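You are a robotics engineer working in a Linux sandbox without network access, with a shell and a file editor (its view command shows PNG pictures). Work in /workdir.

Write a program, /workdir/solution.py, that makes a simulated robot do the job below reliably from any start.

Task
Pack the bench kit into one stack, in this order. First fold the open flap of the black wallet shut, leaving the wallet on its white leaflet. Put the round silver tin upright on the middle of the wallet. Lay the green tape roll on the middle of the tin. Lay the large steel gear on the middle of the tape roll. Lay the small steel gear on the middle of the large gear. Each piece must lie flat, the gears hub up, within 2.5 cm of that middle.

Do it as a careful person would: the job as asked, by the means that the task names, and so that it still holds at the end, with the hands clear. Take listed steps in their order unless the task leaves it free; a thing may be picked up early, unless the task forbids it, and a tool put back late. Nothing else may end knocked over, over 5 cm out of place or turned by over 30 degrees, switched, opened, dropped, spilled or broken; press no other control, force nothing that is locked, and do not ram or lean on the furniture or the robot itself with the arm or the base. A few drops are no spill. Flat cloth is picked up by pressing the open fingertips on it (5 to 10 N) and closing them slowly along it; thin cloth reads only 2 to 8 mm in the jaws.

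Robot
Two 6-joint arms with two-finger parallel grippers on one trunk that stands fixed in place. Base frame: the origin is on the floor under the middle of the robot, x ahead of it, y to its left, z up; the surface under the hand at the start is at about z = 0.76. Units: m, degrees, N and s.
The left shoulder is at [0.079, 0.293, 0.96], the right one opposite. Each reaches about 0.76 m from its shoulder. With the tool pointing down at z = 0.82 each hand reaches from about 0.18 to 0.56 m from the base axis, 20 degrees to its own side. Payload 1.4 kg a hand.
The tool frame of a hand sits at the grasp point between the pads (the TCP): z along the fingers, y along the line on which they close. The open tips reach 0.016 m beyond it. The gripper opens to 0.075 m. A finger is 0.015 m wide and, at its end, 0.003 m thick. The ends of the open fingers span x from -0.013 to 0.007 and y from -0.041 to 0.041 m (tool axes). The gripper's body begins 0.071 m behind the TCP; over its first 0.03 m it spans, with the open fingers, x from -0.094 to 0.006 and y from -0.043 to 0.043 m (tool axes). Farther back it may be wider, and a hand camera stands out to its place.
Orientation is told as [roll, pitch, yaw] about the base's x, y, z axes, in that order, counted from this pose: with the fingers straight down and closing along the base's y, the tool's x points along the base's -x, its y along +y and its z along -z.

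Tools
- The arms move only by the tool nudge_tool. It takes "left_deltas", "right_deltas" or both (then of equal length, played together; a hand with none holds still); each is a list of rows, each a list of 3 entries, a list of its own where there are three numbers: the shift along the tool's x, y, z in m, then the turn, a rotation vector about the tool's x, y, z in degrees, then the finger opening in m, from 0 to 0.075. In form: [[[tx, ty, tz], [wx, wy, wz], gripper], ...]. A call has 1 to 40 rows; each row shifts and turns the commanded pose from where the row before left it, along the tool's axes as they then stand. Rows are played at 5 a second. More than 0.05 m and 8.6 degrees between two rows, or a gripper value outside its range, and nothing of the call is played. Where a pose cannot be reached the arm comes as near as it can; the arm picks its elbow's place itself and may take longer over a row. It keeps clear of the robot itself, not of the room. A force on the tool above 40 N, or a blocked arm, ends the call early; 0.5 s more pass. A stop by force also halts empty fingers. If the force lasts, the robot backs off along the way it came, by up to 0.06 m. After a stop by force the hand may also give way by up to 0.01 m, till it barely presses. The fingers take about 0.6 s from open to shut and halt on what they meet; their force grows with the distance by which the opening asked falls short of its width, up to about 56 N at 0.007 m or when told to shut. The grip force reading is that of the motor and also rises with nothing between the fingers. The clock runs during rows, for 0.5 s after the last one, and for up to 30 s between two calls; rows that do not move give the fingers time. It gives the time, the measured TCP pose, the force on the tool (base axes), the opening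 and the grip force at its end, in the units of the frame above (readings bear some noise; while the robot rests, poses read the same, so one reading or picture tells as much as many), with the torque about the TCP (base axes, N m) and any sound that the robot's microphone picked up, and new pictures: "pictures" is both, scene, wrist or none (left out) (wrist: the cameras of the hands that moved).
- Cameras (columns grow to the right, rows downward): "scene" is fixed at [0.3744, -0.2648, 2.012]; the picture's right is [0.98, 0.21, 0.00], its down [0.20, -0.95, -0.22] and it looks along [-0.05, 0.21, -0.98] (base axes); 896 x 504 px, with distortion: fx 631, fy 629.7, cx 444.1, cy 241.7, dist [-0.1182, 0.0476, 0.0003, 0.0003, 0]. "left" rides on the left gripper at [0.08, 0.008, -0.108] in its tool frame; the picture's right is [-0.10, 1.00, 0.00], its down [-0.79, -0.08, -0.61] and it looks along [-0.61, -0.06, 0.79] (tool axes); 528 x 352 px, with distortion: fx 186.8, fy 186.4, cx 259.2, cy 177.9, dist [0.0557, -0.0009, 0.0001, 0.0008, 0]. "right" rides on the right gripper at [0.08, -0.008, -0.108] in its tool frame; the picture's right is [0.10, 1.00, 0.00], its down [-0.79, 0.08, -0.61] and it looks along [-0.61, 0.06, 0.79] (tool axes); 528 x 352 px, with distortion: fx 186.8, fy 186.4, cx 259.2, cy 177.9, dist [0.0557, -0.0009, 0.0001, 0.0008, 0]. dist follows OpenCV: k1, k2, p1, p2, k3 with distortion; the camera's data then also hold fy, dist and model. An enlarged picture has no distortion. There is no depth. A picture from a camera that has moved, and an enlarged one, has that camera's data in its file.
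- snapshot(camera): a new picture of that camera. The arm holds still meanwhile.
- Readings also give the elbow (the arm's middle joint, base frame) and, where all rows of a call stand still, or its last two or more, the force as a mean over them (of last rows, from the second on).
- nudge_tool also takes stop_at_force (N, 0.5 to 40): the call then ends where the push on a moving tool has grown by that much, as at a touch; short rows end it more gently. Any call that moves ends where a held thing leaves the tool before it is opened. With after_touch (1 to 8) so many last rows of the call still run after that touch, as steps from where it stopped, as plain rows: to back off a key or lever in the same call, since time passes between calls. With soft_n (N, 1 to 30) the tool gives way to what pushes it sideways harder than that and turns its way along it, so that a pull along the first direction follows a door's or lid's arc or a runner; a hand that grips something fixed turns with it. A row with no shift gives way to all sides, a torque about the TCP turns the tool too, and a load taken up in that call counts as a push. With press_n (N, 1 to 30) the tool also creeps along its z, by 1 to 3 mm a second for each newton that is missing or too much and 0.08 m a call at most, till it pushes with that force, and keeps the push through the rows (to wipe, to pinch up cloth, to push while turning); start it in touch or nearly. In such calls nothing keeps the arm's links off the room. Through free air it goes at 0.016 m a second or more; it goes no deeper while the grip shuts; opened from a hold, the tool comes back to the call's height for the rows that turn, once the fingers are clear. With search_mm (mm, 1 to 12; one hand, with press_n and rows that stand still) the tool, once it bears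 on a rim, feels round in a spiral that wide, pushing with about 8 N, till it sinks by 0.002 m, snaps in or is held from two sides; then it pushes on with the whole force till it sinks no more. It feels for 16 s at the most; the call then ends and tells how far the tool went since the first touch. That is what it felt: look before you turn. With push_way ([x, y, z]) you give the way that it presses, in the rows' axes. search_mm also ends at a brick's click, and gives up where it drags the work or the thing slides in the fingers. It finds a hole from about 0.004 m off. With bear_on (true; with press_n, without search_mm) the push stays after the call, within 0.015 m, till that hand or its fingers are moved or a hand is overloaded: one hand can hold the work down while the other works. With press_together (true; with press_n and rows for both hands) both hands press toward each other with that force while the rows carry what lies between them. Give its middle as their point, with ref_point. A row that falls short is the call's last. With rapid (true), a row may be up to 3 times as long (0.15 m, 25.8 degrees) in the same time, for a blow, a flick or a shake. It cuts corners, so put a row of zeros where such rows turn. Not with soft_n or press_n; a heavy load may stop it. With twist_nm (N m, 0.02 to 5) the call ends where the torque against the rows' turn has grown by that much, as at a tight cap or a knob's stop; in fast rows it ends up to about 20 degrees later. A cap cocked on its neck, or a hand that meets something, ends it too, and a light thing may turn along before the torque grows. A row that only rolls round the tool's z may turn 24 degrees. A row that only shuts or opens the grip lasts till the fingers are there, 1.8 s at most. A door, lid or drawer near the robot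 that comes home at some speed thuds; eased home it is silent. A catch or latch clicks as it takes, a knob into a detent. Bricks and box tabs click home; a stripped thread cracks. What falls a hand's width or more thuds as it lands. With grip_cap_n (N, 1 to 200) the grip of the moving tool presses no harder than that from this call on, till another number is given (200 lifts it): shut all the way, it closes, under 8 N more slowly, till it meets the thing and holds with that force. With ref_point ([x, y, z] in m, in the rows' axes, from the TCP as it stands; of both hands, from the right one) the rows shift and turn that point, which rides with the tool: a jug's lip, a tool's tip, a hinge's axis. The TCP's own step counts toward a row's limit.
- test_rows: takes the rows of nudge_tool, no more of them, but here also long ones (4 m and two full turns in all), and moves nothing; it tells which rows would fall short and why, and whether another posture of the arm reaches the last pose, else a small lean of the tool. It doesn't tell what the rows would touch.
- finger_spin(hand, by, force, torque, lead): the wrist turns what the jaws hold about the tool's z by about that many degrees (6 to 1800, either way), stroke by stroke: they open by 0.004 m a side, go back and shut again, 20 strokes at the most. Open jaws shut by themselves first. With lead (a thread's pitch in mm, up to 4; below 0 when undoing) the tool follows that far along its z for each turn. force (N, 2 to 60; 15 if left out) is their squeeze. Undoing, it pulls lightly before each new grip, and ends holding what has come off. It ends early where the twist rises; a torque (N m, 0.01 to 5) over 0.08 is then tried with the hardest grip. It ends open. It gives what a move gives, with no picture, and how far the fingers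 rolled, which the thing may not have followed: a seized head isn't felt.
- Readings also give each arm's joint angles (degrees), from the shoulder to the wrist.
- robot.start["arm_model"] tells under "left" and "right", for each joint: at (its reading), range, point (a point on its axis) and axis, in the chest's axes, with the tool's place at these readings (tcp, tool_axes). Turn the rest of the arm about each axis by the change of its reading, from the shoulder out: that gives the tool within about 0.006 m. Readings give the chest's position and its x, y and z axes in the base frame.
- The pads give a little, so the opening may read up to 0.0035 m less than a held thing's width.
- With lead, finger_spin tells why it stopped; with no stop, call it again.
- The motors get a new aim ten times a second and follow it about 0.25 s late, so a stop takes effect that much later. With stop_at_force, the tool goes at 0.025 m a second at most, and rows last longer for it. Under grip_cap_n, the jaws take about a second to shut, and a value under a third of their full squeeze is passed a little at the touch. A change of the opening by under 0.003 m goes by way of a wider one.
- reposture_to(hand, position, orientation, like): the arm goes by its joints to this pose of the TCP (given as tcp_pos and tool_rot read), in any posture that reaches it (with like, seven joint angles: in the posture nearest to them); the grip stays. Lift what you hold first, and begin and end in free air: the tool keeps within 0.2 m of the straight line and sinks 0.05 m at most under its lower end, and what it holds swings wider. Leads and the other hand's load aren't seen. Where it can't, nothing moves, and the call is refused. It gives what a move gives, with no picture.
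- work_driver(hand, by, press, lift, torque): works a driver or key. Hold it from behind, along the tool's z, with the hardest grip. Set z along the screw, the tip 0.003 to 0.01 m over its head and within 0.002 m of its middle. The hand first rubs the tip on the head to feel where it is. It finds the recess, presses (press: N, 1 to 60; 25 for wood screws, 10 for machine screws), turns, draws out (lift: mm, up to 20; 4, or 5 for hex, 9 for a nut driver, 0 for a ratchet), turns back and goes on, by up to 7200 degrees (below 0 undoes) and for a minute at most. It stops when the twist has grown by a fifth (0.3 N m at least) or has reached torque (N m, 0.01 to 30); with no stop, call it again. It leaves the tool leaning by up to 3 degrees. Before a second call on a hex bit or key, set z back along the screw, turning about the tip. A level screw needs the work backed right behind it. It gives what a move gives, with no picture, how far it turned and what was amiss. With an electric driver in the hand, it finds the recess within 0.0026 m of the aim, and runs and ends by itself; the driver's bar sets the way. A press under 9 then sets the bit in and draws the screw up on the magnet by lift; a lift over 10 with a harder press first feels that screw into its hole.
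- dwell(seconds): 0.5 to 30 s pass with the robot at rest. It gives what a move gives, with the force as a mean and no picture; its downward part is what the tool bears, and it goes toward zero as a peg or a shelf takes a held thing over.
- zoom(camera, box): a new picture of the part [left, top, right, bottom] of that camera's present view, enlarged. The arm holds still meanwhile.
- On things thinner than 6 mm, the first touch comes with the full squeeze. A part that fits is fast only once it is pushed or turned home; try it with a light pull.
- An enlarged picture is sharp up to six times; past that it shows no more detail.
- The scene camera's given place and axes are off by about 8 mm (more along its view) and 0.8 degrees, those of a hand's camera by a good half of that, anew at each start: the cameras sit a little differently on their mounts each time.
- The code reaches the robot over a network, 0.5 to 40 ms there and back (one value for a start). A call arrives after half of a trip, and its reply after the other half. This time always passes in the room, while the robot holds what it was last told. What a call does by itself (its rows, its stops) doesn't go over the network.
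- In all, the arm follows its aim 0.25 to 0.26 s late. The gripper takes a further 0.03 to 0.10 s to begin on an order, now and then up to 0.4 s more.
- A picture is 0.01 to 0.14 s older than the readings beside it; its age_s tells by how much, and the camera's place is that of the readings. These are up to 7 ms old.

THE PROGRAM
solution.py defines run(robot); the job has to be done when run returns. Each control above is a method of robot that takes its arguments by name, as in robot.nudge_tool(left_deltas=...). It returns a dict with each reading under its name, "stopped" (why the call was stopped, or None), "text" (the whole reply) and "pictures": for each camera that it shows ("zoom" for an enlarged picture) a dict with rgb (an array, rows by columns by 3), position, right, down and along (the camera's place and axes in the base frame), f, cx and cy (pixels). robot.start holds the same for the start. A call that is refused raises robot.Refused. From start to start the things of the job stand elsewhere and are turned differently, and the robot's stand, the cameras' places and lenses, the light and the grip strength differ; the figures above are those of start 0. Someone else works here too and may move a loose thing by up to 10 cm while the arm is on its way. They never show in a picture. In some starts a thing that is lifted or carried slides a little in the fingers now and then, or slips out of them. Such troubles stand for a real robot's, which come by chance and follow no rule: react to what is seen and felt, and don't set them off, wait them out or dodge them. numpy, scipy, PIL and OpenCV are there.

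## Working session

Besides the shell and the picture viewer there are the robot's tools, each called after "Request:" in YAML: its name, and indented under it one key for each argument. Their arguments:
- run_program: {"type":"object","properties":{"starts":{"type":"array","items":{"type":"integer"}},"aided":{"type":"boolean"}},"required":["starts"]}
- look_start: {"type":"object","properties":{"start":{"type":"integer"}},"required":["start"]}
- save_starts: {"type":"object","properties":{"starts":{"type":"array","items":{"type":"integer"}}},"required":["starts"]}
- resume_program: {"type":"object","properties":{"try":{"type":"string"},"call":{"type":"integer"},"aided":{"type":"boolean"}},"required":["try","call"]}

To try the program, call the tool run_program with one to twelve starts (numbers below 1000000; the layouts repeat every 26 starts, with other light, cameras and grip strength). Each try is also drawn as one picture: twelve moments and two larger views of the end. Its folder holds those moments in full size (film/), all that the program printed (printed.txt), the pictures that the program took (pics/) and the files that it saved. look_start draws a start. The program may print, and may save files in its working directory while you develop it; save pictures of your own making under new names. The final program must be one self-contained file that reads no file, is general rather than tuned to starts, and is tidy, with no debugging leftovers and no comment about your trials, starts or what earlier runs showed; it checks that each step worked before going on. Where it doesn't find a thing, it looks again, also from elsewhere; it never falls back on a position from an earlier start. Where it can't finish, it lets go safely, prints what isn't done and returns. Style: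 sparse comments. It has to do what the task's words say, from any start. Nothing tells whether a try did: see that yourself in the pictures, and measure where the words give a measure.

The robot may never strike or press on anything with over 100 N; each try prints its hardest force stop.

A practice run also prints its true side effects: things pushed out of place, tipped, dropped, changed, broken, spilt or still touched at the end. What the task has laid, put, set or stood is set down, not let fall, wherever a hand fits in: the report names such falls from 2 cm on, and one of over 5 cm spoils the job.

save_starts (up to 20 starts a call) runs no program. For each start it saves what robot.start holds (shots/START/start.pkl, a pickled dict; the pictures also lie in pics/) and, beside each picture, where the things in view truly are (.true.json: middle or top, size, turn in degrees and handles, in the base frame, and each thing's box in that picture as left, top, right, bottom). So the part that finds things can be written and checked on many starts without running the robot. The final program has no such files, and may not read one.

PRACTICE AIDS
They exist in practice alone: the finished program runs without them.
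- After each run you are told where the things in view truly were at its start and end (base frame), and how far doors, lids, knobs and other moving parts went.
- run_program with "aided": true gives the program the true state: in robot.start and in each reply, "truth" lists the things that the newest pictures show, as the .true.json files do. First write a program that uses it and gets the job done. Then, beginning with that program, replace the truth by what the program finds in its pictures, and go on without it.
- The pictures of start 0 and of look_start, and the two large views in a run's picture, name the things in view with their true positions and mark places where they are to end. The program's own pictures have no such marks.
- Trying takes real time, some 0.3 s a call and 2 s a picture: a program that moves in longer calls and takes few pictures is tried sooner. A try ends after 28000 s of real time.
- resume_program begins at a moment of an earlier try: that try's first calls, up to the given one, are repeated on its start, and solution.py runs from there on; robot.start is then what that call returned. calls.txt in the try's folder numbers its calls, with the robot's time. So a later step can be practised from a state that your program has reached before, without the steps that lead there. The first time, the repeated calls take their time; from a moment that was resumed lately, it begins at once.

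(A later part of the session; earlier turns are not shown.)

View /workdir/m1.png

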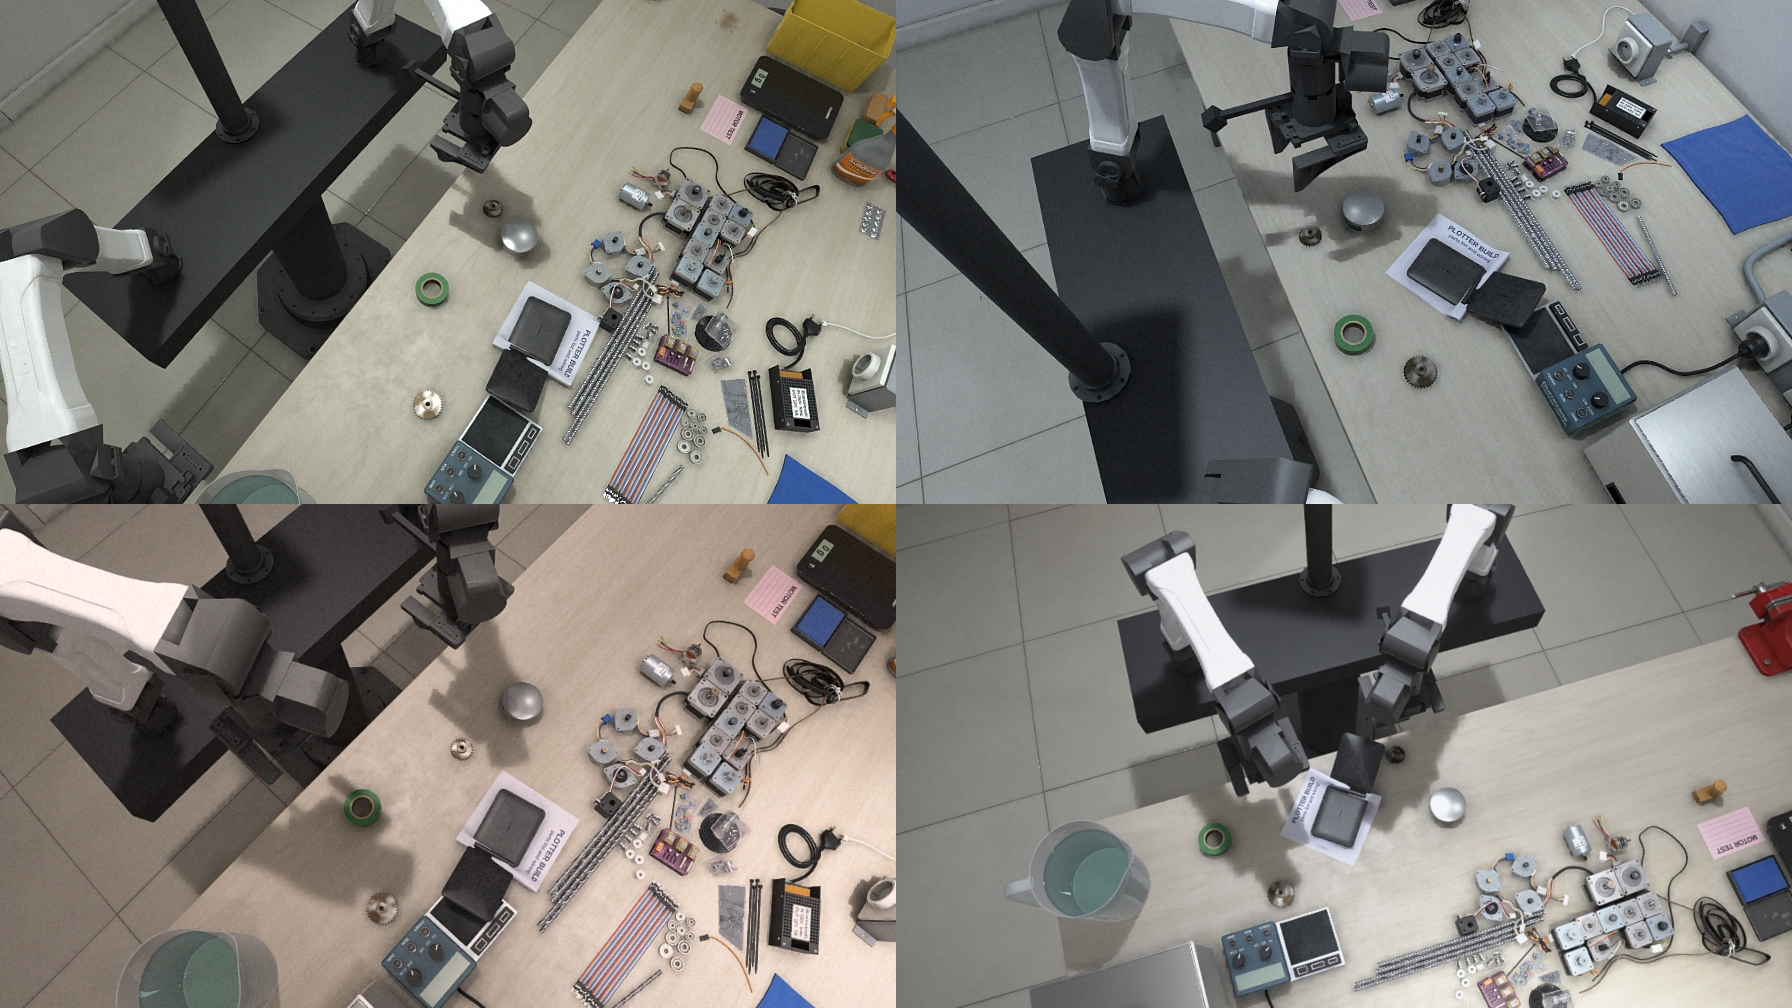

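Request:
save_starts:
  starts: [20,21,22,23,24,25,26,27,28,29,30,31,32,33,34,35,36,37,38,39]

```text
shots/20: start.pkl, pics/000_scene.true.json, pics/000_right.true.json, pics/000_left.true.json
shots/21: start.pkl, pics/000_scene.true.json, pics/000_right.true.json, pics/000_left.true.json
shots/22: start.pkl, pics/000_scene.true.json, pics/000_right.true.json, pics/000_left.true.json
shots/23: start.pkl, pics/000_scene.true.json, pics/000_right.true.json, pics/000_left.true.json
shots/24: start.pkl, pics/000_scene.true.json, pics/000_right.true.json, pics/000_left.true.json
shots/25: start.pkl, pics/000_scene.true.json, pics/000_right.true.json, pics/000_left.true.json
shots/26: start.pkl, pics/000_scene.true.json, pics/000_right.true.json, pics/000_left.true.json
shots/27: start.pkl, pics/000_scene.true.json, pics/000_right.true.json, pics/000_left.true.json
shots/28: start.pkl, pics/000_scene.true.json, pics/000_right.true.json, pics/000_left.true.json
shots/29: start.pkl, pics/000_scene.true.json, pics/000_right.true.json, pics/000_left.true.json
shots/30: start.pkl, pics/000_scene.true.json, pics/000_right.true.json, pics/000_left.true.json
shots/31: start.pkl, pics/000_scene.true.json, pics/000_right.true.json, pics/000_left.true.json
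shots/32: start.pkl, pics/000_scene.true.json, pics/000_right.true.json, pics/000_left.true.json
shots/33: start.pkl, pics/000_scene.true.json, pics/000_right.true.json, pics/000_left.true.json
shots/34: start.pkl, pics/000_scene.true.json, pics/000_right.true.json, pics/000_left.true.json
shots/35: start.pkl, pics/000_scene.true.json, pics/000_right.true.json, pics/000_left.true.json
shots/36: start.pkl, pics/000_scene.true.json, pics/000_right.true.json, pics/000_left.true.json
shots/37: start.pkl, pics/000_scene.true.json, pics/000_right.true.json, pics/000_left.true.json
shots/38: start.pkl, pics/000_scene.true.json, pics/000_right.true.json, pics/000_left.true.json
shots/39: start.pkl, pics/000_scene.true.json, pics/000_right.true.json, pics/000_left.true.json
```

```bash
cd /workdir; cat > summ.py <<'EOF'
import json,pickle,sys,glob,os
import numpy as np
for s in sorted(int(os.path.basename(p)) for p in glob.glob('shots/*')):
    T={}
    for c in ['scene','left','right']:
        for t in json.load(open(f'shots/{s}/pics/000_{c}.true.json'))['things']:
            T.setdefault(t['name'],t)
    d=pickle.load(open(f'shots/{s}/start.pkl','rb'))
    g=lambda n:tuple(T[n]['centre'][:2]) if n in T else None
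    print(s,'W',g('wallet'),T.get('wallet',{}).get('yaw'),T.get('wallet flap',{}).get('now'),'tin',g('grease tin'),'tape',g('insulating tape'),'LG',g('large spur gear'),'SG',g('small spur gear'), 'f',d['pictures']['scene']['f'])
EOF
python3 summ.py
```

```text
0 W (0.545, -0.023) 85.0 149.8 tin (0.43, 0.15) tape (0.321, -0.056) LG (0.478, -0.168) SG (0.28, 0.112) f 631.0
1 W (0.659, 0.015) -82.0 150.3 tin (0.53, 0.15) tape (0.453, -0.033) LG (0.569, -0.21) SG (0.451, 0.182) f 560.2
2 W (0.51, -0.012) -59.0 149.2 tin (0.43, 0.15) tape (0.321, -0.054) LG (0.392, -0.149) SG (0.328, 0.146) f 631.0
3 W (0.605, -0.036) -78.0 149.6 tin (0.48, 0.15) tape (0.401, -0.175) LG (0.538, -0.272) SG (0.455, 0.016) f 530.4
4 W (0.434, -0.106) 144.0 149.6 tin (0.48, 0.1) tape (0.409, -0.352) LG (0.546, -0.258) SG (0.345, 0.041) f 631.0
5 W (0.585, -0.079) -23.0 149.8 tin (0.53, 0.1) tape (0.455, -0.083) LG (0.506, -0.228) SG (0.377, -0.011) f 631.0
6 W (0.437, 0.444) 69.0 150.0 tin (0.269, 0.481) tape (0.574, 0.136) LG (0.488, 0.167) SG (0.305, 0.249) f 388.9
7 W (0.597, -0.027) 62.0 150.5 tin (0.48, 0.15) tape (0.477, -0.109) LG (0.499, -0.194) SG (0.457, 0.06) f 631.0
8 W (0.478, -0.089) -81.0 148.6 tin (0.43, 0.15) tape (0.362, -0.217) LG (0.366, -0.126) SG (0.351, 0.078) f 631.0
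9 W (0.627, -0.075) -71.0 125.6 tin (0.48, 0.1) tape (0.419, -0.073) LG (0.504, -0.22) SG (0.329, -0.01) f 445.7
10 W (0.543, -0.04) -168.0 150.0 tin (0.43, 0.15) tape (0.306, -0.289) LG (0.445, -0.148) SG (0.399, 0.063) f 631.0
11 W (0.535, 0.044) 66.0 149.2 tin (0.48, 0.2) tape (0.397, -0.158) LG (0.534, -0.279) SG (0.349, -0.025) f 631.0
12 W (0.476, 0.01) -43.0 149.2 tin (0.43, 0.2) tape (0.309, -0.055) LG (0.49, -0.277) SG (0.34, 0.207) f 631.0
13 W (0.549, -0.03) 92.0 150.2 tin (0.43, 0.1) tape (0.497, -0.258) LG (0.456, -0.368) SG (0.434, -0.09) f 631.0
14 W (0.541, -0.092) 40.0 149.7 tin (0.48, 0.1) tape (0.507, -0.338) LG (0.433, -0.238) SG (0.349, -0.118) f 631.0
15 W (0.602, -0.004) 76.0 150.6 tin (0.48, 0.2) tape (0.39, -0.2) LG (0.514, -0.227) SG (0.429, 0.008) f 519.9
16 W (0.565, 0.031) -58.0 149.8 tin (0.43, 0.2) tape (0.314, -0.04) LG (0.411, -0.207) SG (0.399, -0.038) f 631.0
17 W (0.601, 0.08) 0.0 149.2 tin (0.48, 0.2) tape (0.424, -0.013) LG (0.465, -0.206) SG (0.49, 0.076) f 570.0
18 W (0.573, 0.004) -89.0 150.9 tin (0.43, 0.1) tape (0.323, -0.262) LG (0.448, -0.121) SG (0.328, -0.12) f 631.0
19 W (0.591, 0.069) 13.0 150.4 tin (0.48, 0.2) tape (0.446, -0.246) LG (0.539, -0.174) SG (0.458, 0.014) f 576.0
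20 W (0.61, 0.039) -23.0 149.7 tin (0.48, 0.2) tape (0.384, -0.125) LG (0.534, -0.227) SG (0.458, -0.028) f 536.4
21 W (0.601, -0.081) 27.0 149.2 tin (0.48, 0.1) tape (0.466, -0.142) LG (0.415, -0.273) SG (0.386, 0.048) f 631.0
22 W (0.474, -0.041) -78.0 149.2 tin (0.43, 0.15) tape (0.425, -0.276) LG (0.387, -0.176) SG (0.354, -0.041) f 587.9
23 W (0.513, -0.012) 11.0 149.7 tin (0.48, 0.15) tape (0.402, -0.205) LG (0.495, -0.247) SG (0.354, 0.166) f 596.5
24 W (0.594, -0.045) 141.0 149.2 tin (0.48, 0.1) tape (0.426, -0.286) LG (0.516, -0.252) SG (0.413, -0.072) f 631.0
25 W (0.602, 0.047) -107.0 150.5 tin (0.48, 0.15) tape (0.458, -0.228) LG (0.477, -0.064) SG (0.327, 0.058) f 529.4
26 W (0.545, -0.023) 85.0 149.8 tin (0.43, 0.15) tape (0.321, -0.056) LG (0.478, -0.168) SG (0.28, 0.112) f 631.0
27 W (0.659, 0.015) -82.0 150.3 tin (0.53, 0.15) tape (0.453, -0.033) LG (0.569, -0.21) SG (0.451, 0.182) f 480.0
28 W (0.51, -0.012) -59.0 149.2 tin (0.43, 0.15) tape (0.321, -0.054) LG (0.392, -0.149) SG (0.328, 0.146) f 593.3
29 W (0.605, -0.036) -78.0 149.6 tin (0.48, 0.15) tape (0.401, -0.175) LG (0.538, -0.272) SG (0.455, 0.016) f 549.0
30 W (0.434, -0.106) 144.0 149.6 tin (0.48, 0.1) tape (0.409, -0.352) LG (0.546, -0.258) SG (0.345, 0.041) f 548.6
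31 W (0.585, -0.079) -23.0 149.8 tin (0.53, 0.1) tape (0.455, -0.083) LG (0.506, -0.228) SG (0.377, -0.011) f 550.8
32 W (0.437, 0.444) 69.0 150.0 tin (0.269, 0.481) tape (0.574, 0.136) LG (0.488, 0.167) SG (0.305, 0.249) f 500.5
33 W (0.597, -0.027) 62.0 150.7 tin (0.48, 0.15) tape (0.477, -0.109) LG (0.499, -0.194) SG (0.457, 0.06) f 582.5
34 W (0.478, -0.089) -81.0 148.6 tin (0.43, 0.15) tape (0.362, -0.217) LG (0.366, -0.126) SG (0.351, 0.078) f 510.9
35 W (0.627, -0.075) -71.0 125.6 tin (0.48, 0.1) tape (0.419, -0.073) LG (0.504, -0.22) SG (0.329, -0.01) f 509.7
36 W (0.543, -0.04) -168.0 150.0 tin (0.43, 0.15) tape (0.306, -0.289) LG (0.445, -0.148) SG (0.399, 0.063) f 631.0
37 W (0.535, 0.044) 66.0 149.2 tin (0.48, 0.2) tape (0.397, -0.158) LG (0.534, -0.279) SG (0.349, -0.025) f 613.0
38 W (0.476, 0.01) -43.0 149.2 tin (0.43, 0.2) tape (0.309, -0.055) LG (0.49, -0.277) SG (0.34, 0.207) f 611.3
39 W (0.549, -0.03) 92.0 150.2 tin (0.43, 0.1) tape (0.497, -0.258) LG (0.456, -0.368) SG (0.434, -0.09) f 631.0
```

```bash
cd /workdir; cat > solution.py <<'EOF'
import numpy as np, pickle, os, sys
from scipy.spatial.transform import Rotation as Rot
R0=np.diag([-1.,1,-1])
def rot(rpy): return Rot.from_euler('xyz',rpy,degrees=True).as_matrix()@R0
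def run(robot):
    print(os.getcwd(), os.listdir('.'), sys.version, [a for a in dir(robot) if not a.startswith('_')])
    try: print(os.listdir('/workdir'))
    except Exception as e: print(e)
    s=robot.start
    print(s.keys()); 
    T={t['name']:t for t in s['truth']} if isinstance(s['truth'],list) else s['truth']
    print(str(T)[:600])
    z=[0,0,0]
    r=robot.nudge_tool(left_deltas=[[[0.01,0.04,-0.01],z,0.075]]*6,right_deltas=[[[0.01,-0.04,-0.01],z,0.075]]*6,pictures='both')
    print(r['text']); print(r.keys())
    for k in range(3):
        r=robot.nudge_tool(left_deltas=[[z,z,0.075]],right_deltas=[[z,z,0.075]])
        print(r['time'],r['left_tcp_pos'],r['left_tool_rot'],r['right_tcp_pos'],r['right_tool_rot'],r['left_force'])
    for b in ([490,180,650,340],[500,162,540,202],[425,248,467,290],[494,324,530,360],[428,172,458,202]):
        r=robot.zoom(camera='scene',box=b)
        p=r['pictures']['zoom']
        print({a:(v if a!='rgb' else v.shape) for a,v in p.items()}, r.keys(), r['text'])
    r=robot.zoom(camera='left',box=[130,100,400,300])
    p=r['pictures']['zoom']
    print({a:(v if a!='rgb' else v.shape) for a,v in p.items()})
    r=robot.test_rows(left_deltas=[[[-0.3,-0.3,0.2],z,0.075]])
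    print(r)
EOF
```

```text
(no output)
```

Request:
run_program:
  starts: [0]
  aided: true

```text
start 0: the program ran to its end; ended at 4 s after 11 calls; force stops 0; side effects: none; picture: runs/003_start0/film.png
truly, at the start (base frame, m): wallet flap middle [0.555, 0.08, 0.791], turned to 149.8 degrees (shut 0.0, open 175.0); grease tin middle [0.43, 0.15, 0.773], turned -90.0 degrees; wallet middle [0.545, -0.023, 0.767], turned 85.0 degrees; insulating tape middle [0.321, -0.056, 0.769], turned 116.0 degrees; grease tin lid middle [0.43, 0.15, 0.784], turned -90.0 degrees; large spur gear middle [0.478, -0.168, 0.768], turned -59.0 degrees; small spur gear middle [0.28, 0.112, 0.768], turned -52.0 degrees; tester power key middle [0.564, -0.25, 0.814], slid to -0.0 (shut 0.0, open 0.002); tester run key middle [0.564, -0.281, 0.814], slid to -0.0 (shut 0.0, open 0.002); motor lead middle [0.567, 0.206, 0.766]; five-way motor plug middle [0.562, 0.234, 0.764], turned -13.0 degrees; tester speed dial middle [0.595, -0.26, 0.821], turned to 0.0 degrees (shut 0.0, open 120.0); pinion middle [0.593, 0.171, 0.79], turned to -0.0 degrees (shut 0.0, open 360.0); tester ohm key middle [0.564, -0.312, 0.814], slid to -0.0 (shut 0.0, open 0.002); parts leaflet middle [0.529, -0.025, 0.762], its own corners [[0.593, -0.113, 0.76], [0.596, -0.102, 0.761], [0.443, -0.077, 0.763], [0.439, -0.087, 0.76]], 52% lying open; hollow-ended pulley middle [0.588, 0.249, 0.79], turned to 0.0 degrees (shut 0.0, open 360.0)
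truly, at the end (base frame, m): wallet flap middle [0.555, 0.08, 0.791], turned to 149.8 degrees (shut 0.0, open 175.0); grease tin middle [0.43, 0.15, 0.773], turned -90.0 degrees; wallet middle [0.545, -0.023, 0.767], turned 85.0 degrees; insulating tape middle [0.321, -0.056, 0.769], turned 116.0 degrees; grease tin lid middle [0.43, 0.15, 0.784], turned -90.0 degrees; large spur gear middle [0.478, -0.168, 0.768], turned -59.0 degrees; small spur gear middle [0.28, 0.112, 0.768], turned -52.0 degrees; measuring jug middle [0.39, -0.53, 0.858], turned -90.0 degrees; tester ohm key middle [0.564, -0.312, 0.814], slid to -0.0 (shut 0.0, open 0.002); tester run key middle [0.564, -0.281, 0.814], slid to -0.0 (shut 0.0, open 0.002); tester power key middle [0.564, -0.25, 0.814], slid to -0.0 (shut 0.0, open 0.002); tester direction knob middle [0.595, -0.308, 0.821], turned to 0.0 degrees (shut 0.0, open 60.0); bath lid middle [0.642, -0.49, 0.956], turned -90.0 degrees; phase wire middle [0.567, 0.43, 0.767]; brushed motor middle [0.574, 0.369, 0.779], turned 91.0 degrees; phase wire middle [0.567, 0.435, 0.766]
truly, parts that move: wallet flap turns from 0 (shut) to 175 (open) degrees: 149.8 at the start, 149.8 to 149.8 on the way, 149.8 at the end; tester power key slides from 0 (shut) to 2 (open) mm: -0 at the start, -0 to -0 on the way, -0 at the end; tester run key slides from 0 (shut) to 2 (open) mm: -0 at the start, -0 to -0 on the way, -0 at the end; tester speed dial turns from 0 (shut) to 120 (open) degrees: 0 at the start, 0 to 0 on the way, 0 at the end; pinion turns from 0 (shut) to 360 (open) degrees: -0 at the start, -0 to -0 on the way, -0 at the end; tester ohm key slides from 0 (shut) to 2 (open) mm: -0 at the start, -0 to -0 on the way, -0 at the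 end; hollow-ended pulley turns from 0 (shut) to 360 (open) degrees: 0 at the start, 0 to 0 on the way, 0 at the end; tester direction knob turns from 0 (shut) to 60 (open) degrees: 0 at the start, 0 to 0 on the way, 0 at the end
e': 'grease tin', 'centre': [0.43, 0.15, 0.773], 'size': [0.069, 0.069, 0.026], 'yaw': -90.0, 'tilt': 0, 'foot_top_z': [0.76, 0.786]}, {'name': 'wallet', 'centre': [0.545, -0.023, 0.767], 'size': [0.11, 0.088, 0.009], 'yaw': 85.0, 'tilt': 2, 'foot_top_z': [0.761, 0.774]}, {'name': 'insulating tape', 'centre': [0.321, -0.056, 0.769], 'size': [0.062, 0.062, 0.019], 'yaw': 116.0, 'tilt': 0, 'foot_top_z': [0.76, 0.779]}, {'name': 'grease tin lid', 'centre': [0.43, 0.15, 0.784], 'size': [0.072, 0.072, 0.008], 'yaw': -90.0, 'tilt': 0, 'foot_top_z': [0.78, 0.788]}, {'name': 'large spur gear', 'centre': [0.478, -0.168, 0.768], 'size': [0.052, 0.052, 0.016], 'yaw': -59.0, 'tilt': 0, 'foot_top_z': [0.76, 0.776]}, {'name': 'small spur gear', 'centre': [0.28, 0.112, 0.768], 'size': [0.04, 0.04, 0.016], 'yaw': -52.0, 'tilt': 0, 'foot_top_z': [0.76, 0.776]}, {'name': 'measuring jug', 'centre': [0.39, -0.53, 0.858], 'size': [0.234, 0.162, 0.196], 'yaw': -90.0, 'tilt': 0, 'foot_top_z': [0.76, 0.956], 'handles': [[0.39, -0.641, 0.868]]}, {'name': 'tester ohm key', 'centre': [0.564, -0.312, 0.814], 'handles': [[0.564, -0.312, 0.815]], 'moves': 'slides', 'axis': [0.0, 0.0, -1.0], 'now': -0.0, 'shut_open': [0.0, 0.002]}, {'name': 'tester run key', 'centre': [0.564, -0.281, 0.814], 'handles': [[0.564, -0.281, 0.815]], 'moves': 'slides', 'axis': [0.0, 0.0, -1.0], 'now': -0.0, 'shut_open': [0.0, 0.002]}, {'name': 'tester power key', 'centre': [0.564, -0.25, 0.814], 'handles': [[0.564, -0.25, 0.815]], 'moves': 'slides', 'axis': [0.0, 0.0, -1.0], 'now': -0.0, 'shut_open':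 [0.0, 0.002]}, {'name': 'tester direction knob', 'centre': [0.595, -0.308, 0.821], 'handles': [[0.595, -0.308, 0.821]], 'moves': 'turns', 'axis': [0.0, 0.0, 1.0], 'pivot': [0.595, -0.308, 0.812], 'now': 0.0, 'shut_open': [0.0, 60.0]}, {'name': 'bath lid', 'centre': [0.642, -0.49, 0.956], 'size': [0.262, 0.168, 0.031], 'yaw': -90.0, 'tilt': 0, 'foot_top_z': [0.94, 0.971], 'handles': [[0.642, -0.49, 0.966]]}, {'name': 'phase wire', 'centre': [0.567, 0.43, 0.767], 'corners': [[0.593, 0.434, 0.777], [0.593, 0.434, 0.777], [0.54, 0.427, 0.761], [0.54, 0.427, 0.761]], 'top_z': 0.778}, {'name': 'brushed motor', 'centre': [0.574, 0.369, 0.779], 'size': [0.037, 0.037, 0.061], 'yaw': 91.0, 'tilt': 90, 'foot_top_z': [0.76, 0.797]}, {'name': 'phase wire', 'centre': [0.567, 0.435, 0.766], 'corners': [[0.593, 0.434, 0.775], [0.593, 0.434, 0.775], [0.541, 0.436, 0.761], [0.541, 0.436, 0.761]], 'top_z': 0.775}], 'pictures': {}}
```

```bash
cd /workdir; ls -R runs/003_start0 | head -50; cut -c1-900 runs/003_start0/printed.txt | head -90; cat runs/003_start0/calls.txt
```

```text
runs/003_start0:
calls.txt
film
film.png
pics
printed.txt
solution.py

runs/003_start0/film:
00_0s.png
01_0s.png
02_0s.png
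03_2s.png
04_2s.png
05_2s.png
06_2s.png
07_2s.png
08_2s.png
09_4s.png
10_4s.png
11_4s.png

runs/003_start0/pics:
000_left.json
000_left.png
000_right.json
000_right.png
000_scene.json
000_scene.png
001_left.json
001_left.png
001_right.json
001_right.png
001_scene.json
001_scene.png
005_zoom.json
005_zoom.png
006_zoom.json
006_zoom.png
007_zoom.json
007_zoom.png
008_zoom.json
008_zoom.png
009_zoom.json
009_zoom.png
010_zoom.json
010_zoom.png
/workdir/runs/003_start0 ['.link', 'solution.py', 'printed.txt', 'pics'] 3.13.15 (main, Aug  5 2026, 12:25:43) [GCC 15.3.0] ['Refused', 'start']
['m2.png', 'shots', 'solution.py', 'm1.png', 'pics', 'start0', 'runs', 'summ.py']
dict_keys(['stopped', 'text', 'time', 'left_tcp_pos', 'left_tool_rot', 'left_force', 'left_moment', 'left_gripper_width', 'left_gripper_force', 'left_joint angles', 'left_elbow', 'right_tcp_pos', 'right_tool_rot', 'right_force', 'right_moment', 'right_gripper_width', 'right_gripper_force', 'right_joint angles', 'right_elbow', 'chest position', 'chest axes', 'truth', 'pictures', 'arm_model'])
{'wallet flap': {'name': 'wallet flap', 'centre': [0.555, 0.08, 0.791], 'moves': 'turns', 'axis': [-1.0, 0.09, 0.0], 'pivot': [0.55, 0.03, 0.77], 'now': 149.8, 'shut_open': [0.0, 175.0]}, 'grease tin': {'name': 'grease tin', 'centre': [0.43, 0.15, 0.773], 'size': [0.069, 0.069, 0.026], 'yaw': -90.0, 'tilt': 0, 'foot_top_z': [0.76, 0.786]}, 'wallet': {'name': 'wallet', 'centre': [0.545, -0.023, 0.767], 'size': [0.11, 0.088, 0.009], 'yaw': 85.0, 'tilt': 2, 'foot_top_z': [0.761, 0.774]}, 'insulating tape': {'name': 'insulating tape', 'centre': [0.321, -0.056, 0.769], 'size': [0.062, 0.062, 0.019]
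time: 1.8
left_tcp_pos: [0.294, 0.4118, 1.0046]
left_tool_rot: [0.5, 0.2, 0.0]
left_force: [-3.5, -2.3, -4.2]
left_moment: [0.1, -0.05, 0.07]
left_gripper_width: 0.075
left_gripper_force: 0.0
left_joint angles: [-21.6, 6.2, 0.0, 92.6, 81.3, 90.5, -21.6]
left_elbow: [0.1049, 0.3179, 1.2221]
right_tcp_pos: [0.2982, -0.4014, 0.9992]
right_tool_rot: [0.1, 0.7, -0.1]
right_force: [-4.0, 1.7, -3.8]
right_moment: [-0.1, -0.01, -0.09]
right_gripper_width: 0.075
right_gripper_force: 0.0
right_joint angles: [-19.7, 6.8, 0.0, 93.2, 80.8, 90.1, -19.7]
right_elbow: [0.1078, -0.3168, 1.2219]
left joints allow a turn about the tool's z of: [100.0, -150.0]
right joints allow a turn about the tool's z of: [150.0, -100.0]
chest position: [-0.0001, 0.0001, 0.96]
chest axes: [[1.0, 0.0, 0.0], [0.0, 1.0, 0.0], [0.0, 0.0, 1.0]]
dict_keys(['stopped', 'text', 'time', 'left_tcp_pos', 'left_tool_rot', 'left_force', 'left_moment', 'left_gripper_width', 'left_gripper_force', 'left_joint angles', 'left_elbow', 'right_tcp_pos', 'right_tool_rot', 'right_force', 'right_moment', 'right_gripper_width', 'right_gripper_force', 'right_joint angles', 'right_elbow', "left joints allow a turn about the tool's z of", "right joints allow a turn about the tool's z of", 'chest position', 'chest axes', 'truth', 'pictures'])
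2.5 [0.2939, 0.4121, 1.0046] [0.5, 0.2, 0.0] [0.2983, -0.4016, 0.9994] [0.1, 0.6, -0.1] [-1.9, -1.6, -1.3]
3.2 [0.294, 0.4121, 1.0047] [0.5, 0.2, 0.0] [0.2983, -0.4016, 0.9995] [0.1, 0.6, -0.1] [-1.4, -0.7, -2.3]
4.0 [0.294, 0.4121, 1.0047] [0.5, 0.2, 0.0] [0.2983, -0.4016, 0.9995] [0.1, 0.6, -0.1] [-1.5, -1.9, -1.7]
{'position': array([ 0.3744, -0.2648,  2.012 ]), 'right': array([0.9778, 0.2095, 0.    ]), 'down': array([ 0.2045, -0.9542, -0.2184]), 'along': array([-0.0458,  0.2135, -0.9759]), 'f': 1962.0, 'cx': 51.5, 'cy': 194.8, 'age_s': 0.103, 'rgb': (506, 896, 3)} dict_keys(['stopped', 'text', '3.11 times; it has an f, cx and cy of its own', 'truth', 'pictures']) 3.11 times; it has an f, cx and cy of its own
{'position': array([ 0.3744, -0.2648,  2.012 ]), 'right': array([0.9778, 0.2095, 0.    ]), 'down': array([ 0.2045, -0.9542, -0.2184]), 'along': array([-0.0458,  0.2135, -0.9759]), 'f': 7895.6, 'cx': -505.1, 'cy': 1004.4, 'age_s': 0.1, 'rgb': (506, 896, 3)} dict_keys(['stopped', 'text', '12.51 times; it has an f, cx and cy of its own', 'truth', 'pictures']) 12.51 times; it has an f, cx and cy of its own
{'position': array([ 0.3744, -0.2648,  2.012 ]), 'right': array([0.9778, 0.2095, 0.    ]), 'down': array([ 0.2045, -0.9542, -0.2184]), 'along': array([-0.0458,  0.2135, -0.9759]), 'f': 7577.1, 'cx': 425.3, 'cy': -76.3, 'age_s': 0.107, 'rgb': (506, 896, 3)} dict_keys(['stopped', 'text', '12.01 times; it has an f, cx and cy of its own', 'truth', 'pictures']) 12.01 times; it has an f, cx and cy of its own
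{'position': array([ 0.3744, -0.2648,  2.012 ]), 'right': array([0.9778, 0.2095, 0.    ]), 'down': array([ 0.2045, -0.9542, -0.2184]), 'along': array([-0.0458,  0.2135, -0.9759]), 'f': 8725.7, 'cx': -495.9, 'cy': -1143.5, 'age_s': 0.104, 'rgb': (506, 896, 3)} dict_keys(['stopped', 'text', '13.83 times; it has an f, cx and cy of its own', 'truth', 'pictures']) 13.83 times; it has an f, cx and cy of its own
{'position': array([ 0.3744, -0.2648,  2.012 ]), 'right': array([0.9778, 0.2095, 0.    ]), 'down': array([ 0.2045, -0.9542, -0.2184]), 'along': array([-0.0458,  0.2135, -0.9759]), 'f': 9035.0, 'cx': 463.3, 'cy': 1038.6, 'age_s': 0.091, 'rgb': (506, 896, 3)} dict_keys(['stopped', 'text', '14.32 times; it has an f, cx and cy of its own', 'truth', 'pictures']) 14.32 times; it has an f, cx and cy of its own
{'position': array([0.2152, 0.4195, 1.1126]), 'right': array([0.0972, 0.9952, 0.0104]), 'down': array([ 0.788 , -0.0834,  0.6099]), 'along': array([ 0.6079, -0.051 , -0.7923]), 'f': 335.9, 'cx': 254.6, 'cy': 139.1, 'age_s': 0.095, 'rgb': (354, 528, 3)}
{'stopped': None, 'text': 'left hand would fall short: row 1 (row 1: joint 4 at its end (1 is at the shoulder); short by 0.114 m and 0.0 degrees; no clear posture reaches the last pose from here; it does with the tool turned by [0.0, -30.0, 0.0] degrees about the base axes)', 'left hand would fall short': 'row 1 (row 1: joint 4 at its end (1 is at the shoulder); short by 0.114 m and 0.0 degrees; no clear posture reaches the last pose from here; it does with the tool turned by [0.0, -30.0, 0.0] degrees about the base axes)', 'truth': [{'name': 'wallet flap', 'centre': [0.555, 0.08, 0.791], 'moves': 'turns', 'axis': [-1.0, 0.09, 0.0], 'pivot': [0.55, 0.03, 0.77], 'now': 149.8, 'shut_open': [0.0, 175.0]}, {'name': 'grease tin',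 'centre': [0.43, 0.15, 0.773], 'size': [0.069, 0.069, 0.026], 'yaw': -90.0, 'tilt': 0, 'foot_top_z': [0.76, 0.786]}, {'name': 'wallet', 'centre': [0.545, -0.023, 0.7
1 1.8 s nudge_tool
2 2.5 s nudge_tool
3 3.2 s nudge_tool
4 4.0 s nudge_tool
5 4.0 s zoom
6 4.0 s zoom
7 4.0 s zoom
8 4.1 s zoom
9 4.1 s zoom
10 4.1 s zoom
11 4.1 s test_rows
```

```bash
cd /workdir; cat > mont.py <<'EOF'
import sys
from PIL import Image, ImageDraw
def montage(files,out,cols=2,w=None,label=True):
    ims=[Image.open(f).convert('RGB') if isinstance(f,str) else Image.fromarray(f) for f in files]
    if w: ims=[i.resize((w,int(i.height*w/i.width)),Image.LANCZOS) for i in ims]
    W=max(i.width for i in ims);H=max(i.height for i in ims)
    M=Image.new('RGB',(W*cols,H*((len(ims)+cols-1)//cols)))
    for k,i in enumerate(ims):
        if label and isinstance(files[k],str): ImageDraw.Draw(i).text((2,2),files[k].split('/')[-1],fill=(255,255,0))
        M.paste(i,((k%cols)*W,(k//cols)*H))
    M.save(out)
if __name__=='__main__':
    montage(sys.argv[3:],'m.png',int(sys.argv[1]),int(sys.argv[2]) or None)
EOF
python3 mont.py 2 800 runs/003_start0/pics/00[5-9]_zoom.png runs/003_start0/pics/001_left.png
```

```text
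(no output)
```

View /workdir/m.png

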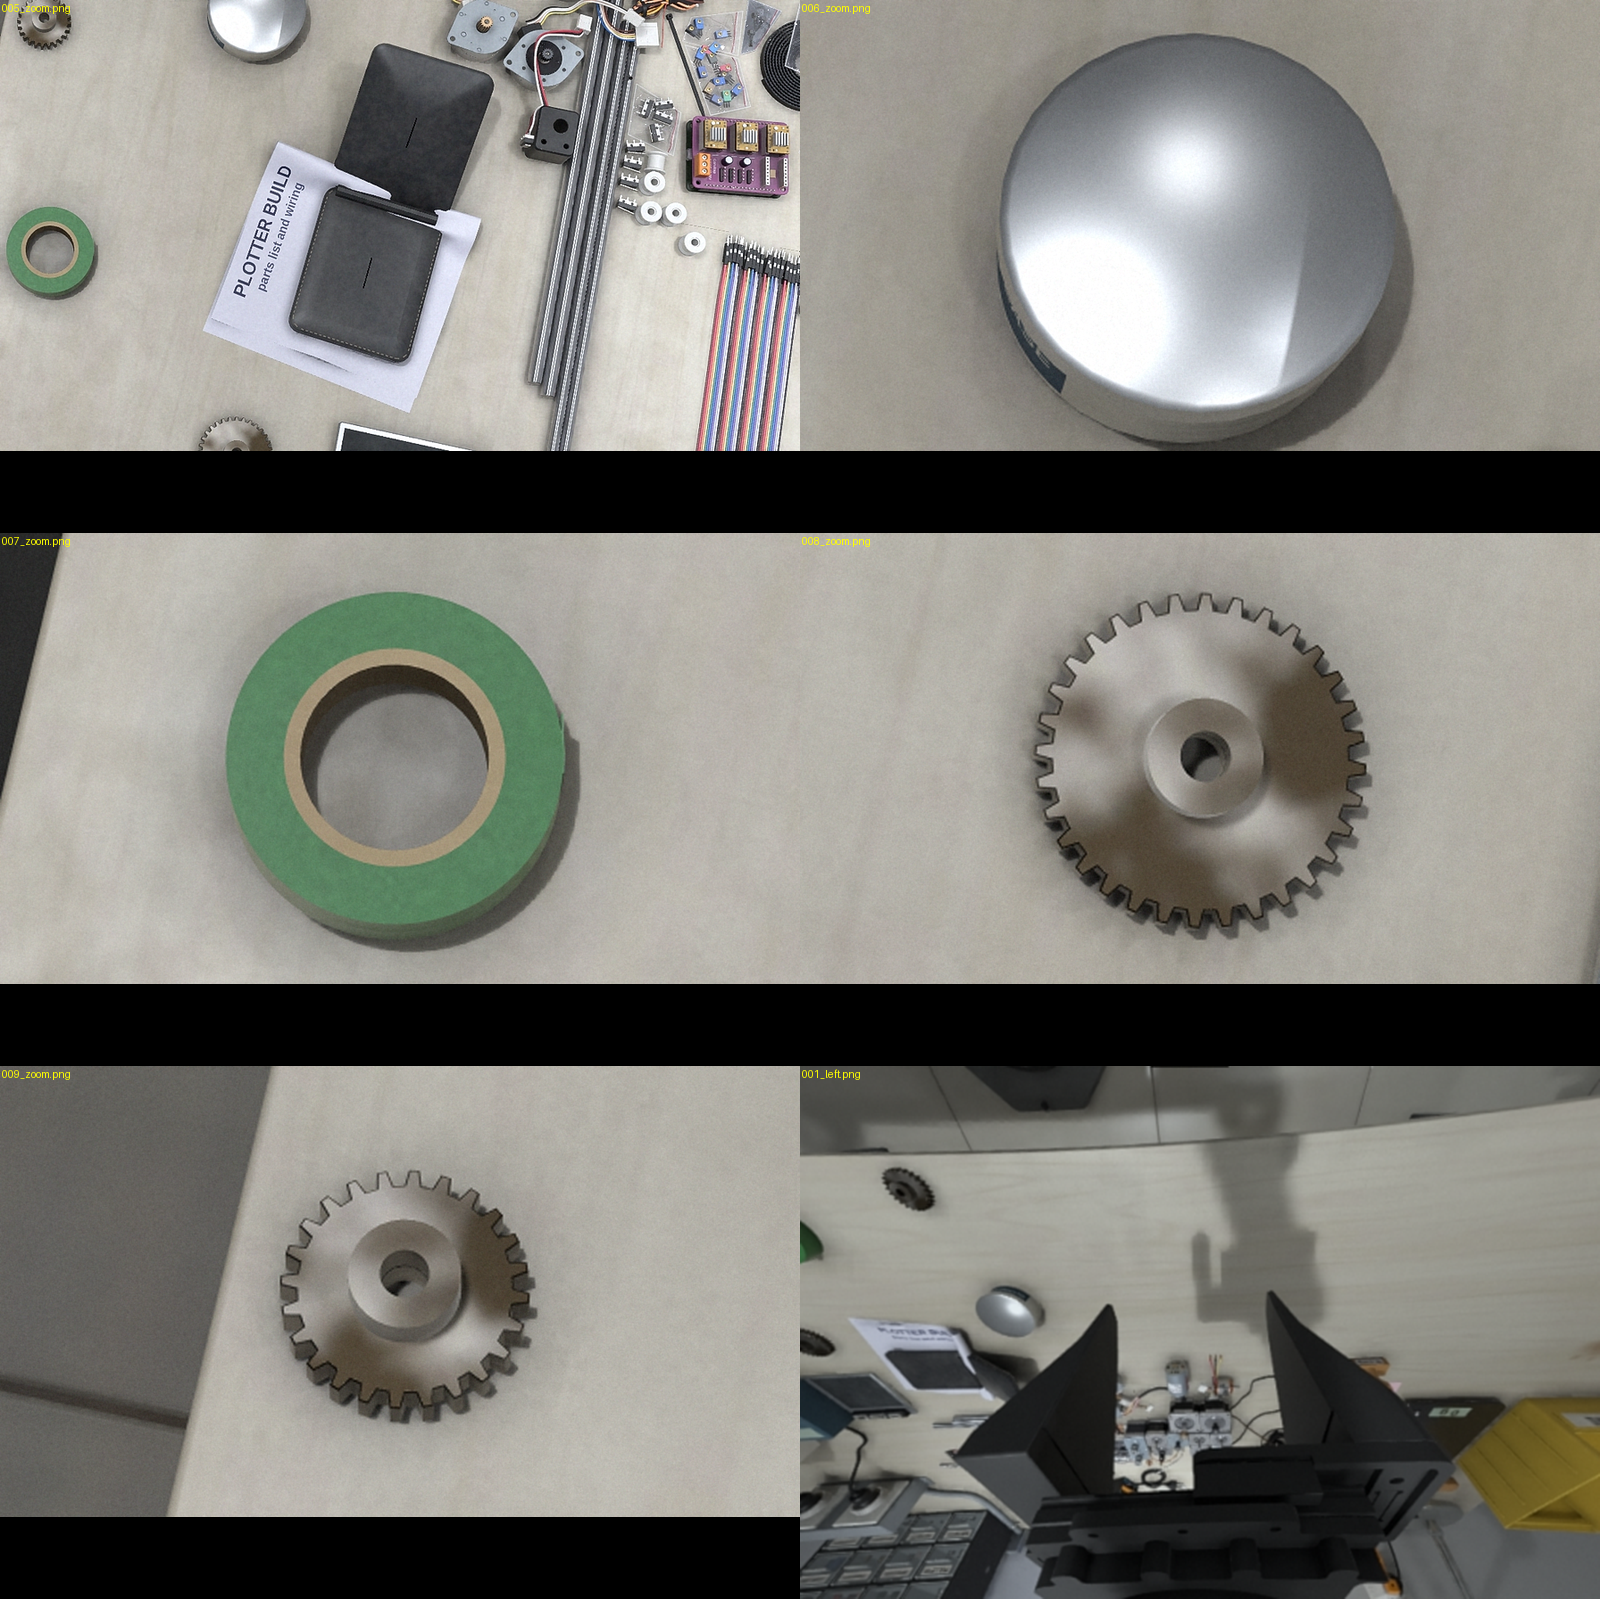

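```bash
cd /workdir; cat > lib0.py <<'EOF'
import numpy as np, json, pickle
from scipy.spatial.transform import Rotation as Rot
R0=np.diag([-1.,1,-1]); Z=np.array([0,0,1.])
def rot(rpy): return Rot.from_euler('xyz',rpy,degrees=True).as_matrix()@R0
def rpy(R): return Rot.from_matrix(R@R0).as_euler('xyz',degrees=True)
def rv(v): return Rot.from_rotvec(v).as_matrix()
def logR(R): return Rot.from_matrix(R).as_rotvec()
def tool(head,tilt,roll=0):
    return Rot.from_euler('ZYX',[head,-tilt,roll],degrees=True).as_matrix()@R0
class Kin:
    def __init__(s,start,side):
        m=start['arm_model'][side]; s.idx=[i for i in range(7) if np.linalg.norm(m['axis'][i])>.5]
        A=np.array(start['chest axes']).T; o=np.array(start['chest position'])
        s.at=np.radians(np.array(m['at'])[s.idx]); s.rng=np.radians(np.array(m['range'])[s.idx])
        s.pt=np.array(m['point'])[s.idx]@A.T+o; s.ax=np.array(m['axis'])[s.idx]@A.T
        s.ax/=np.linalg.norm(s.ax,axis=1)[:,None]
        s.p=A@np.array(m['tcp'])+o; s.R=Rot.from_matrix(A@np.array(m['tool_axes']).T).as_matrix()
    def fk(s,q):
        R=np.eye(3);t=np.zeros(3);W=[];P=[]
        for w,p,d in zip(s.ax,s.pt,q-s.at):
            W.append(R@w);P.append(R@p+t)
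            K=np.array([[0,-w[2],w[1]],[w[2],0,-w[0]],[-w[1],w[0],0]])
            E=np.eye(3)+np.sin(d)*K+(1-np.cos(d))*K@K
            t=t+R@(p-E@p);R=R@E
        p=R@s.p+t;W=np.array(W);P=np.array(P)
        return p,R@s.R,np.vstack([np.cross(W,p-P).T,W.T]),P
    def ik(s,p,R,q=None):
        q=s.at.copy() if q is None else q.copy()
        for i in range(60):
            a,B,J,_=s.fk(q); e=np.r_[p-a,.2*logR(R@B.T)]
            if np.linalg.norm(e)<2e-5: break
            J=J*np.array([1,1,1,.2,.2,.2])[:,None]
            d=J.T@np.linalg.solve(J@J.T+1e-5*np.eye(6),e)
            q=np.clip(q+d*min(1,.4/np.abs(d).max()),s.rng[:,0],s.rng[:,1])
        return q,np.linalg.norm(e)
def truth(s):
    T={}
    for c in ['scene','left','right']:
        for t in json.load(open(f'/workdir/shots/{s}/pics/000_{c}.true.json'))['things']: T.setdefault(t['name'],t)
    return T
def start(s): return pickle.load(open(f'/workdir/shots/{s}/start.pkl','rb'))
EOF
python3 - <<'EOF'
from lib0 import *
np.set_printoptions(precision=3,suppress=True)
d=start(0);k=Kin(d,'left')
q=np.radians([-21.6,6.2,92.6,81.3,90.5,-21.6]);p,R,_,_=k.fk(q);print(p,rpy(R))
def mintilt(k,p,margin=20):
    for t in range(0,80,2):
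        v=p-k.pt[0];h=np.degrees(np.arctan2(v[1],v[0]))
        q,e=k.ik(p,tool(h,t))
        if e<1e-3 and np.degrees(q[2])>margin and np.degrees(q[2])<175-margin: return t,np.degrees(q).round().astype(int).tolist()
    return None,None
for x in (0.4,.5,.55,.6,.65,.7,.75,.8):
    print(x,[mintilt(k,np.array([x,.3,z]),10) for z in (.77,.85)])
for s in range(26):
    T=truth(s);d=start(s);K={a:Kin(d,a) for a in('left','right')}
    out=[]
    for n in ['wallet','grease tin','insulating tape','large spur gear','small spur gear']:
        p=np.array(T[n]['centre'])+[0,0,.02 if n=='wallet' else 0]
        out.append('%s/%s'%tuple(mintilt(K[a],p,15)[0] for a in K))
    print(s,out)
EOF
```

```text
[0.294 0.412 1.004] [ 0.43   0.28  -0.008]
0.4 [(0, [0, 39, 103, 38, 90, 0]), (0, [0, 30, 97, 53, 90, 0])]
0.5 [(0, [0, 59, 64, 57, 90, 0]), (0, [0, 54, 56, 70, 90, 0])]
0.55 [(0, [0, 84, 14, 82, 90, 0]), (4, [0, 70, 23, 82, 90, 0])]
0.6 [(12, [0, 82, 18, 68, 90, 0]), (16, [0, 69, 25, 69, 90, 0])]
0.65 [(24, [0, 80, 23, 53, 90, 0]), (28, [0, 68, 30, 54, 90, 0])]
0.7 [(36, [0, 83, 21, 40, 90, 0]), (40, [0, 69, 32, 38, 90, 0])]
0.75 [(50, [0, 85, 24, 21, 90, 0]), (52, [0, 75, 27, 26, 90, 0])]
0.8 [(70, [0, 92, 25, -7, 90, 0]), (68, [0, 83, 24, 5, 90, 0])]
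0 ['24/18', '0/22', '0/0', '34/0', '0/0']
1 ['44/46', '2/40', '8/0', '60/8', '0/32']
2 ['16/12', '0/22', '0/0', '16/0', '0/8']
3 ['38/28', '0/30', '24/0', '72/0', '0/4']
4 ['16/0', '0/22', '70/0', '70/0', '0/0']
5 ['38/20', '6/32', '16/0', '50/0', '0/0']
6 ['0/None', '0/None', '12/46', '0/36', '0/28']
7 ['34/28', '0/30', '24/0', '42/0', '0/12']
8 ['20/0', '0/22', '26/0', '10/0', '0/0']
9 ['48/30', '0/22', '8/0', '48/0', '0/0']
10 ['24/16', '0/22', '36/0', '24/0', '0/2']
11 ['14/24', '0/40', '20/0', '74/0', '0/0']
12 ['6/8', '0/32', '0/0', '60/0', '0/22']
13 ['24/18', '0/14', '56/0', 'None/0', '12/0']
14 ['32/10', '0/22', 'None/0', '40/0', '6/0']
15 ['32/32', '0/40', '26/0', '52/0', '0/0']
16 ['20/28', '0/32', '0/0', '30/0', '0/0']
17 ['24/42', '0/40', '0/0', '38/0', '0/20']
18 ['26/26', '0/14', '32/0', '20/0', '2/0']
19 ['22/38', '0/40', '44/0', '46/2', '2/6']
20 ['30/38', '0/40', '12/0', '56/0', '8/0']
21 ['42/24', '0/22', '28/0', '46/0', '0/0']
22 ['12/2', '0/22', '48/0', '22/0', '0/0']
23 ['16/12', '0/30', '30/0', '54/0', '0/16']
24 ['36/26', '0/22', '50/0', '58/0', '6/0']
25 ['26/38', '0/30', '42/0', '16/0', '0/0']
```

```bash
cd /workdir; cat >> lib0.py <<'EOF'
import cv2
class Cam:
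    def __init__(s,p):
        s.pos=np.array(p['position'],float); s.R=Rot.from_matrix(np.array([p['right'],p['down'],p['along']],float).T).as_matrix()
        s.K=np.array([[p['f'],0,p['cx']],[0,p.get('fy',p['f']),p['cy']],[0,0,1.]]); s.d=np.array(p.get('dist',[0]*5),float); s.rgb=p.get('rgb')
    def proj(s,P):
        P=np.asarray(P,float); c=(P.reshape(-1,3)-s.pos)@s.R
        x,y=c[:,0]/c[:,2],c[:,1]/c[:,2]; r=x*x+y*y; k1,k2,p1,p2,k3=s.d; g=1+r*(k1+r*(k2+r*k3))
        u=x*g+2*p1*x*y+p2*(r+2*x*x); v=y*g+p1*(r+2*y*y)+2*p2*x*y
        return np.c_[u*s.K[0,0]+s.K[0,2],v*s.K[1,1]+s.K[1,2]].reshape(P.shape[:-1]+(2,))
    def ray(s,uv):
        uv=np.asarray(uv,float); n=cv2.undistortPoints(uv.reshape(-1,1,2),s.K,s.d).reshape(-1,2)
        return (np.c_[n,np.ones(len(n))]@s.R.T).reshape(uv.shape[:-1]+(3,))
    def hit(s,uv,z):
        d=s.ray(uv); return s.pos+d*((z-s.pos[2])/d[...,2])[...,None]
def loadcam(base):
    from PIL import Image
    p=json.load(open(base+'.json')); p['rgb']=np.array(Image.open(base+'.png').convert('RGB')); return Cam(p)
class Arm:
    def __init__(s,robot,side):
        s.robot=robot;s.side=side;s.kin=Kin(robot.start,side);s.read(robot.start);s.cp,s.cR=s.p.copy(),s.R.copy();s.g=.075
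    def read(s,r):
        s.r=r;s.p=np.array(r[s.side+'_tcp_pos']);s.R=rot(r[s.side+'_tool_rot']);s.F=np.array(r[s.side+'_force']);s.w=r[s.side+'_gripper_width']
        s.q=np.radians(np.array(r[s.side+'_joint angles'])[s.kin.idx])
    def rows(s,way,step=.03,turn=8):
        rows=[];p,R=s.cp,s.cR
        for P,Q in way:
            w=logR(R.T@Q);n=max(1,int(np.ceil(max(np.linalg.norm(P-p)/step,np.degrees(np.linalg.norm(w))/turn))))
            for i in range(n):
                rows.append([((R@rv(w*i/n)).T@(P-p)/n).tolist(),np.degrees(w/n).tolist(),s.g])
            p,R=np.array(P,float),Q
        return rows,p,R
    def go(s,way,step=.03,turn=8,hold=0,**kw):
        rows,p,R=s.rows([(np.array(a,float),b) for a,b in way],step,turn); rows+=[[[0,0,0],[0,0,0],s.g]]*hold
        for i in range(0,len(rows),40):
            r=s.robot.nudge_tool(**{s.side+'_deltas':rows[i:i+40]},**kw);s.read(r)
            if r['stopped']:
                print('stopped',r['stopped']);s.cp,s.cR=s.p.copy(),s.R.copy();return r
        s.cp,s.cR=p,R;return r
    def grip(s,g,n=3,**kw):
        s.g=g;r=s.robot.nudge_tool(**{s.side+'_deltas':[[[0,0,0],[0,0,0],g]]*n},**kw);s.read(r);return r
    def log(s,tag=''):
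        qc,_=s.kin.ik(s.cp,s.cR,s.q);qm,_=s.kin.ik(s.p,s.R,s.q)
        print(tag,'t',s.r['time'],'p',s.p,'err mm',((s.p-s.cp)*1e3).round(1),'rot',np.degrees(logR(s.R@s.cR.T)).round(1),'dq',np.degrees(qm-qc).round(2),'F',s.F,'w',s.w)
def things(r): return {t['name']:t for t in r.get('truth',[])}
EOF
cat > solution.py <<'EOF'
import sys; sys.path.insert(0,'/workdir')
from lib0 import *
np.set_printoptions(precision=4,suppress=True,linewidth=200)
def run(robot):
    L=Arm(robot,'left');Rr=Arm(robot,'right')
    Rr.go([([.3,-.45,1.0],tool(0,0))])
    sc=Cam(robot.start['pictures']['scene'])
    def zs(p,h):
        u,v=sc.proj(p); robot.zoom(camera='scene',box=[int(u-h*1.77),int(v-h),int(u+h*1.77),int(v+h)])
    L.go([([.55,.0,1.0],tool(-25,60))]);L.log()
    L.go([([.66,-.1,1.05],tool(-33,90))]);L.log()
    zs(L.p-.05*L.R[:,2],50)
    L.go([([.66,-.1,1.05],tool(-33,90,0)@rv([0,0,np.pi/2]))]);L.log()
    zs(L.p-.05*L.R[:,2],60)
    zs(L.p-.02*L.R[:,2],25)
    L.grip(0)
    zs(L.p-.02*L.R[:,2],25)
    L.go([([.66,-.1,1.05],tool(-33,90,0))]);L.log()
    zs(L.p-.02*L.R[:,2],25)
    L.grip(.075)
    zs(L.p-.02*L.R[:,2],25)
    P=np.array([.55,.05,.9]);R=tool(-27,25)
    L.go([(P,R)]);L.log('arrive')
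    for ax in range(3):
        for d in [2,2,2,2,2,-2,-2,-2,-2,-2,-2,-2,-2,2,2,2]:
            P[ax]+=d*1e-3;L.go([(P,R)]);L.log('ax%d %+d'%(ax,d))
EOF
```

```text
(no output)
```

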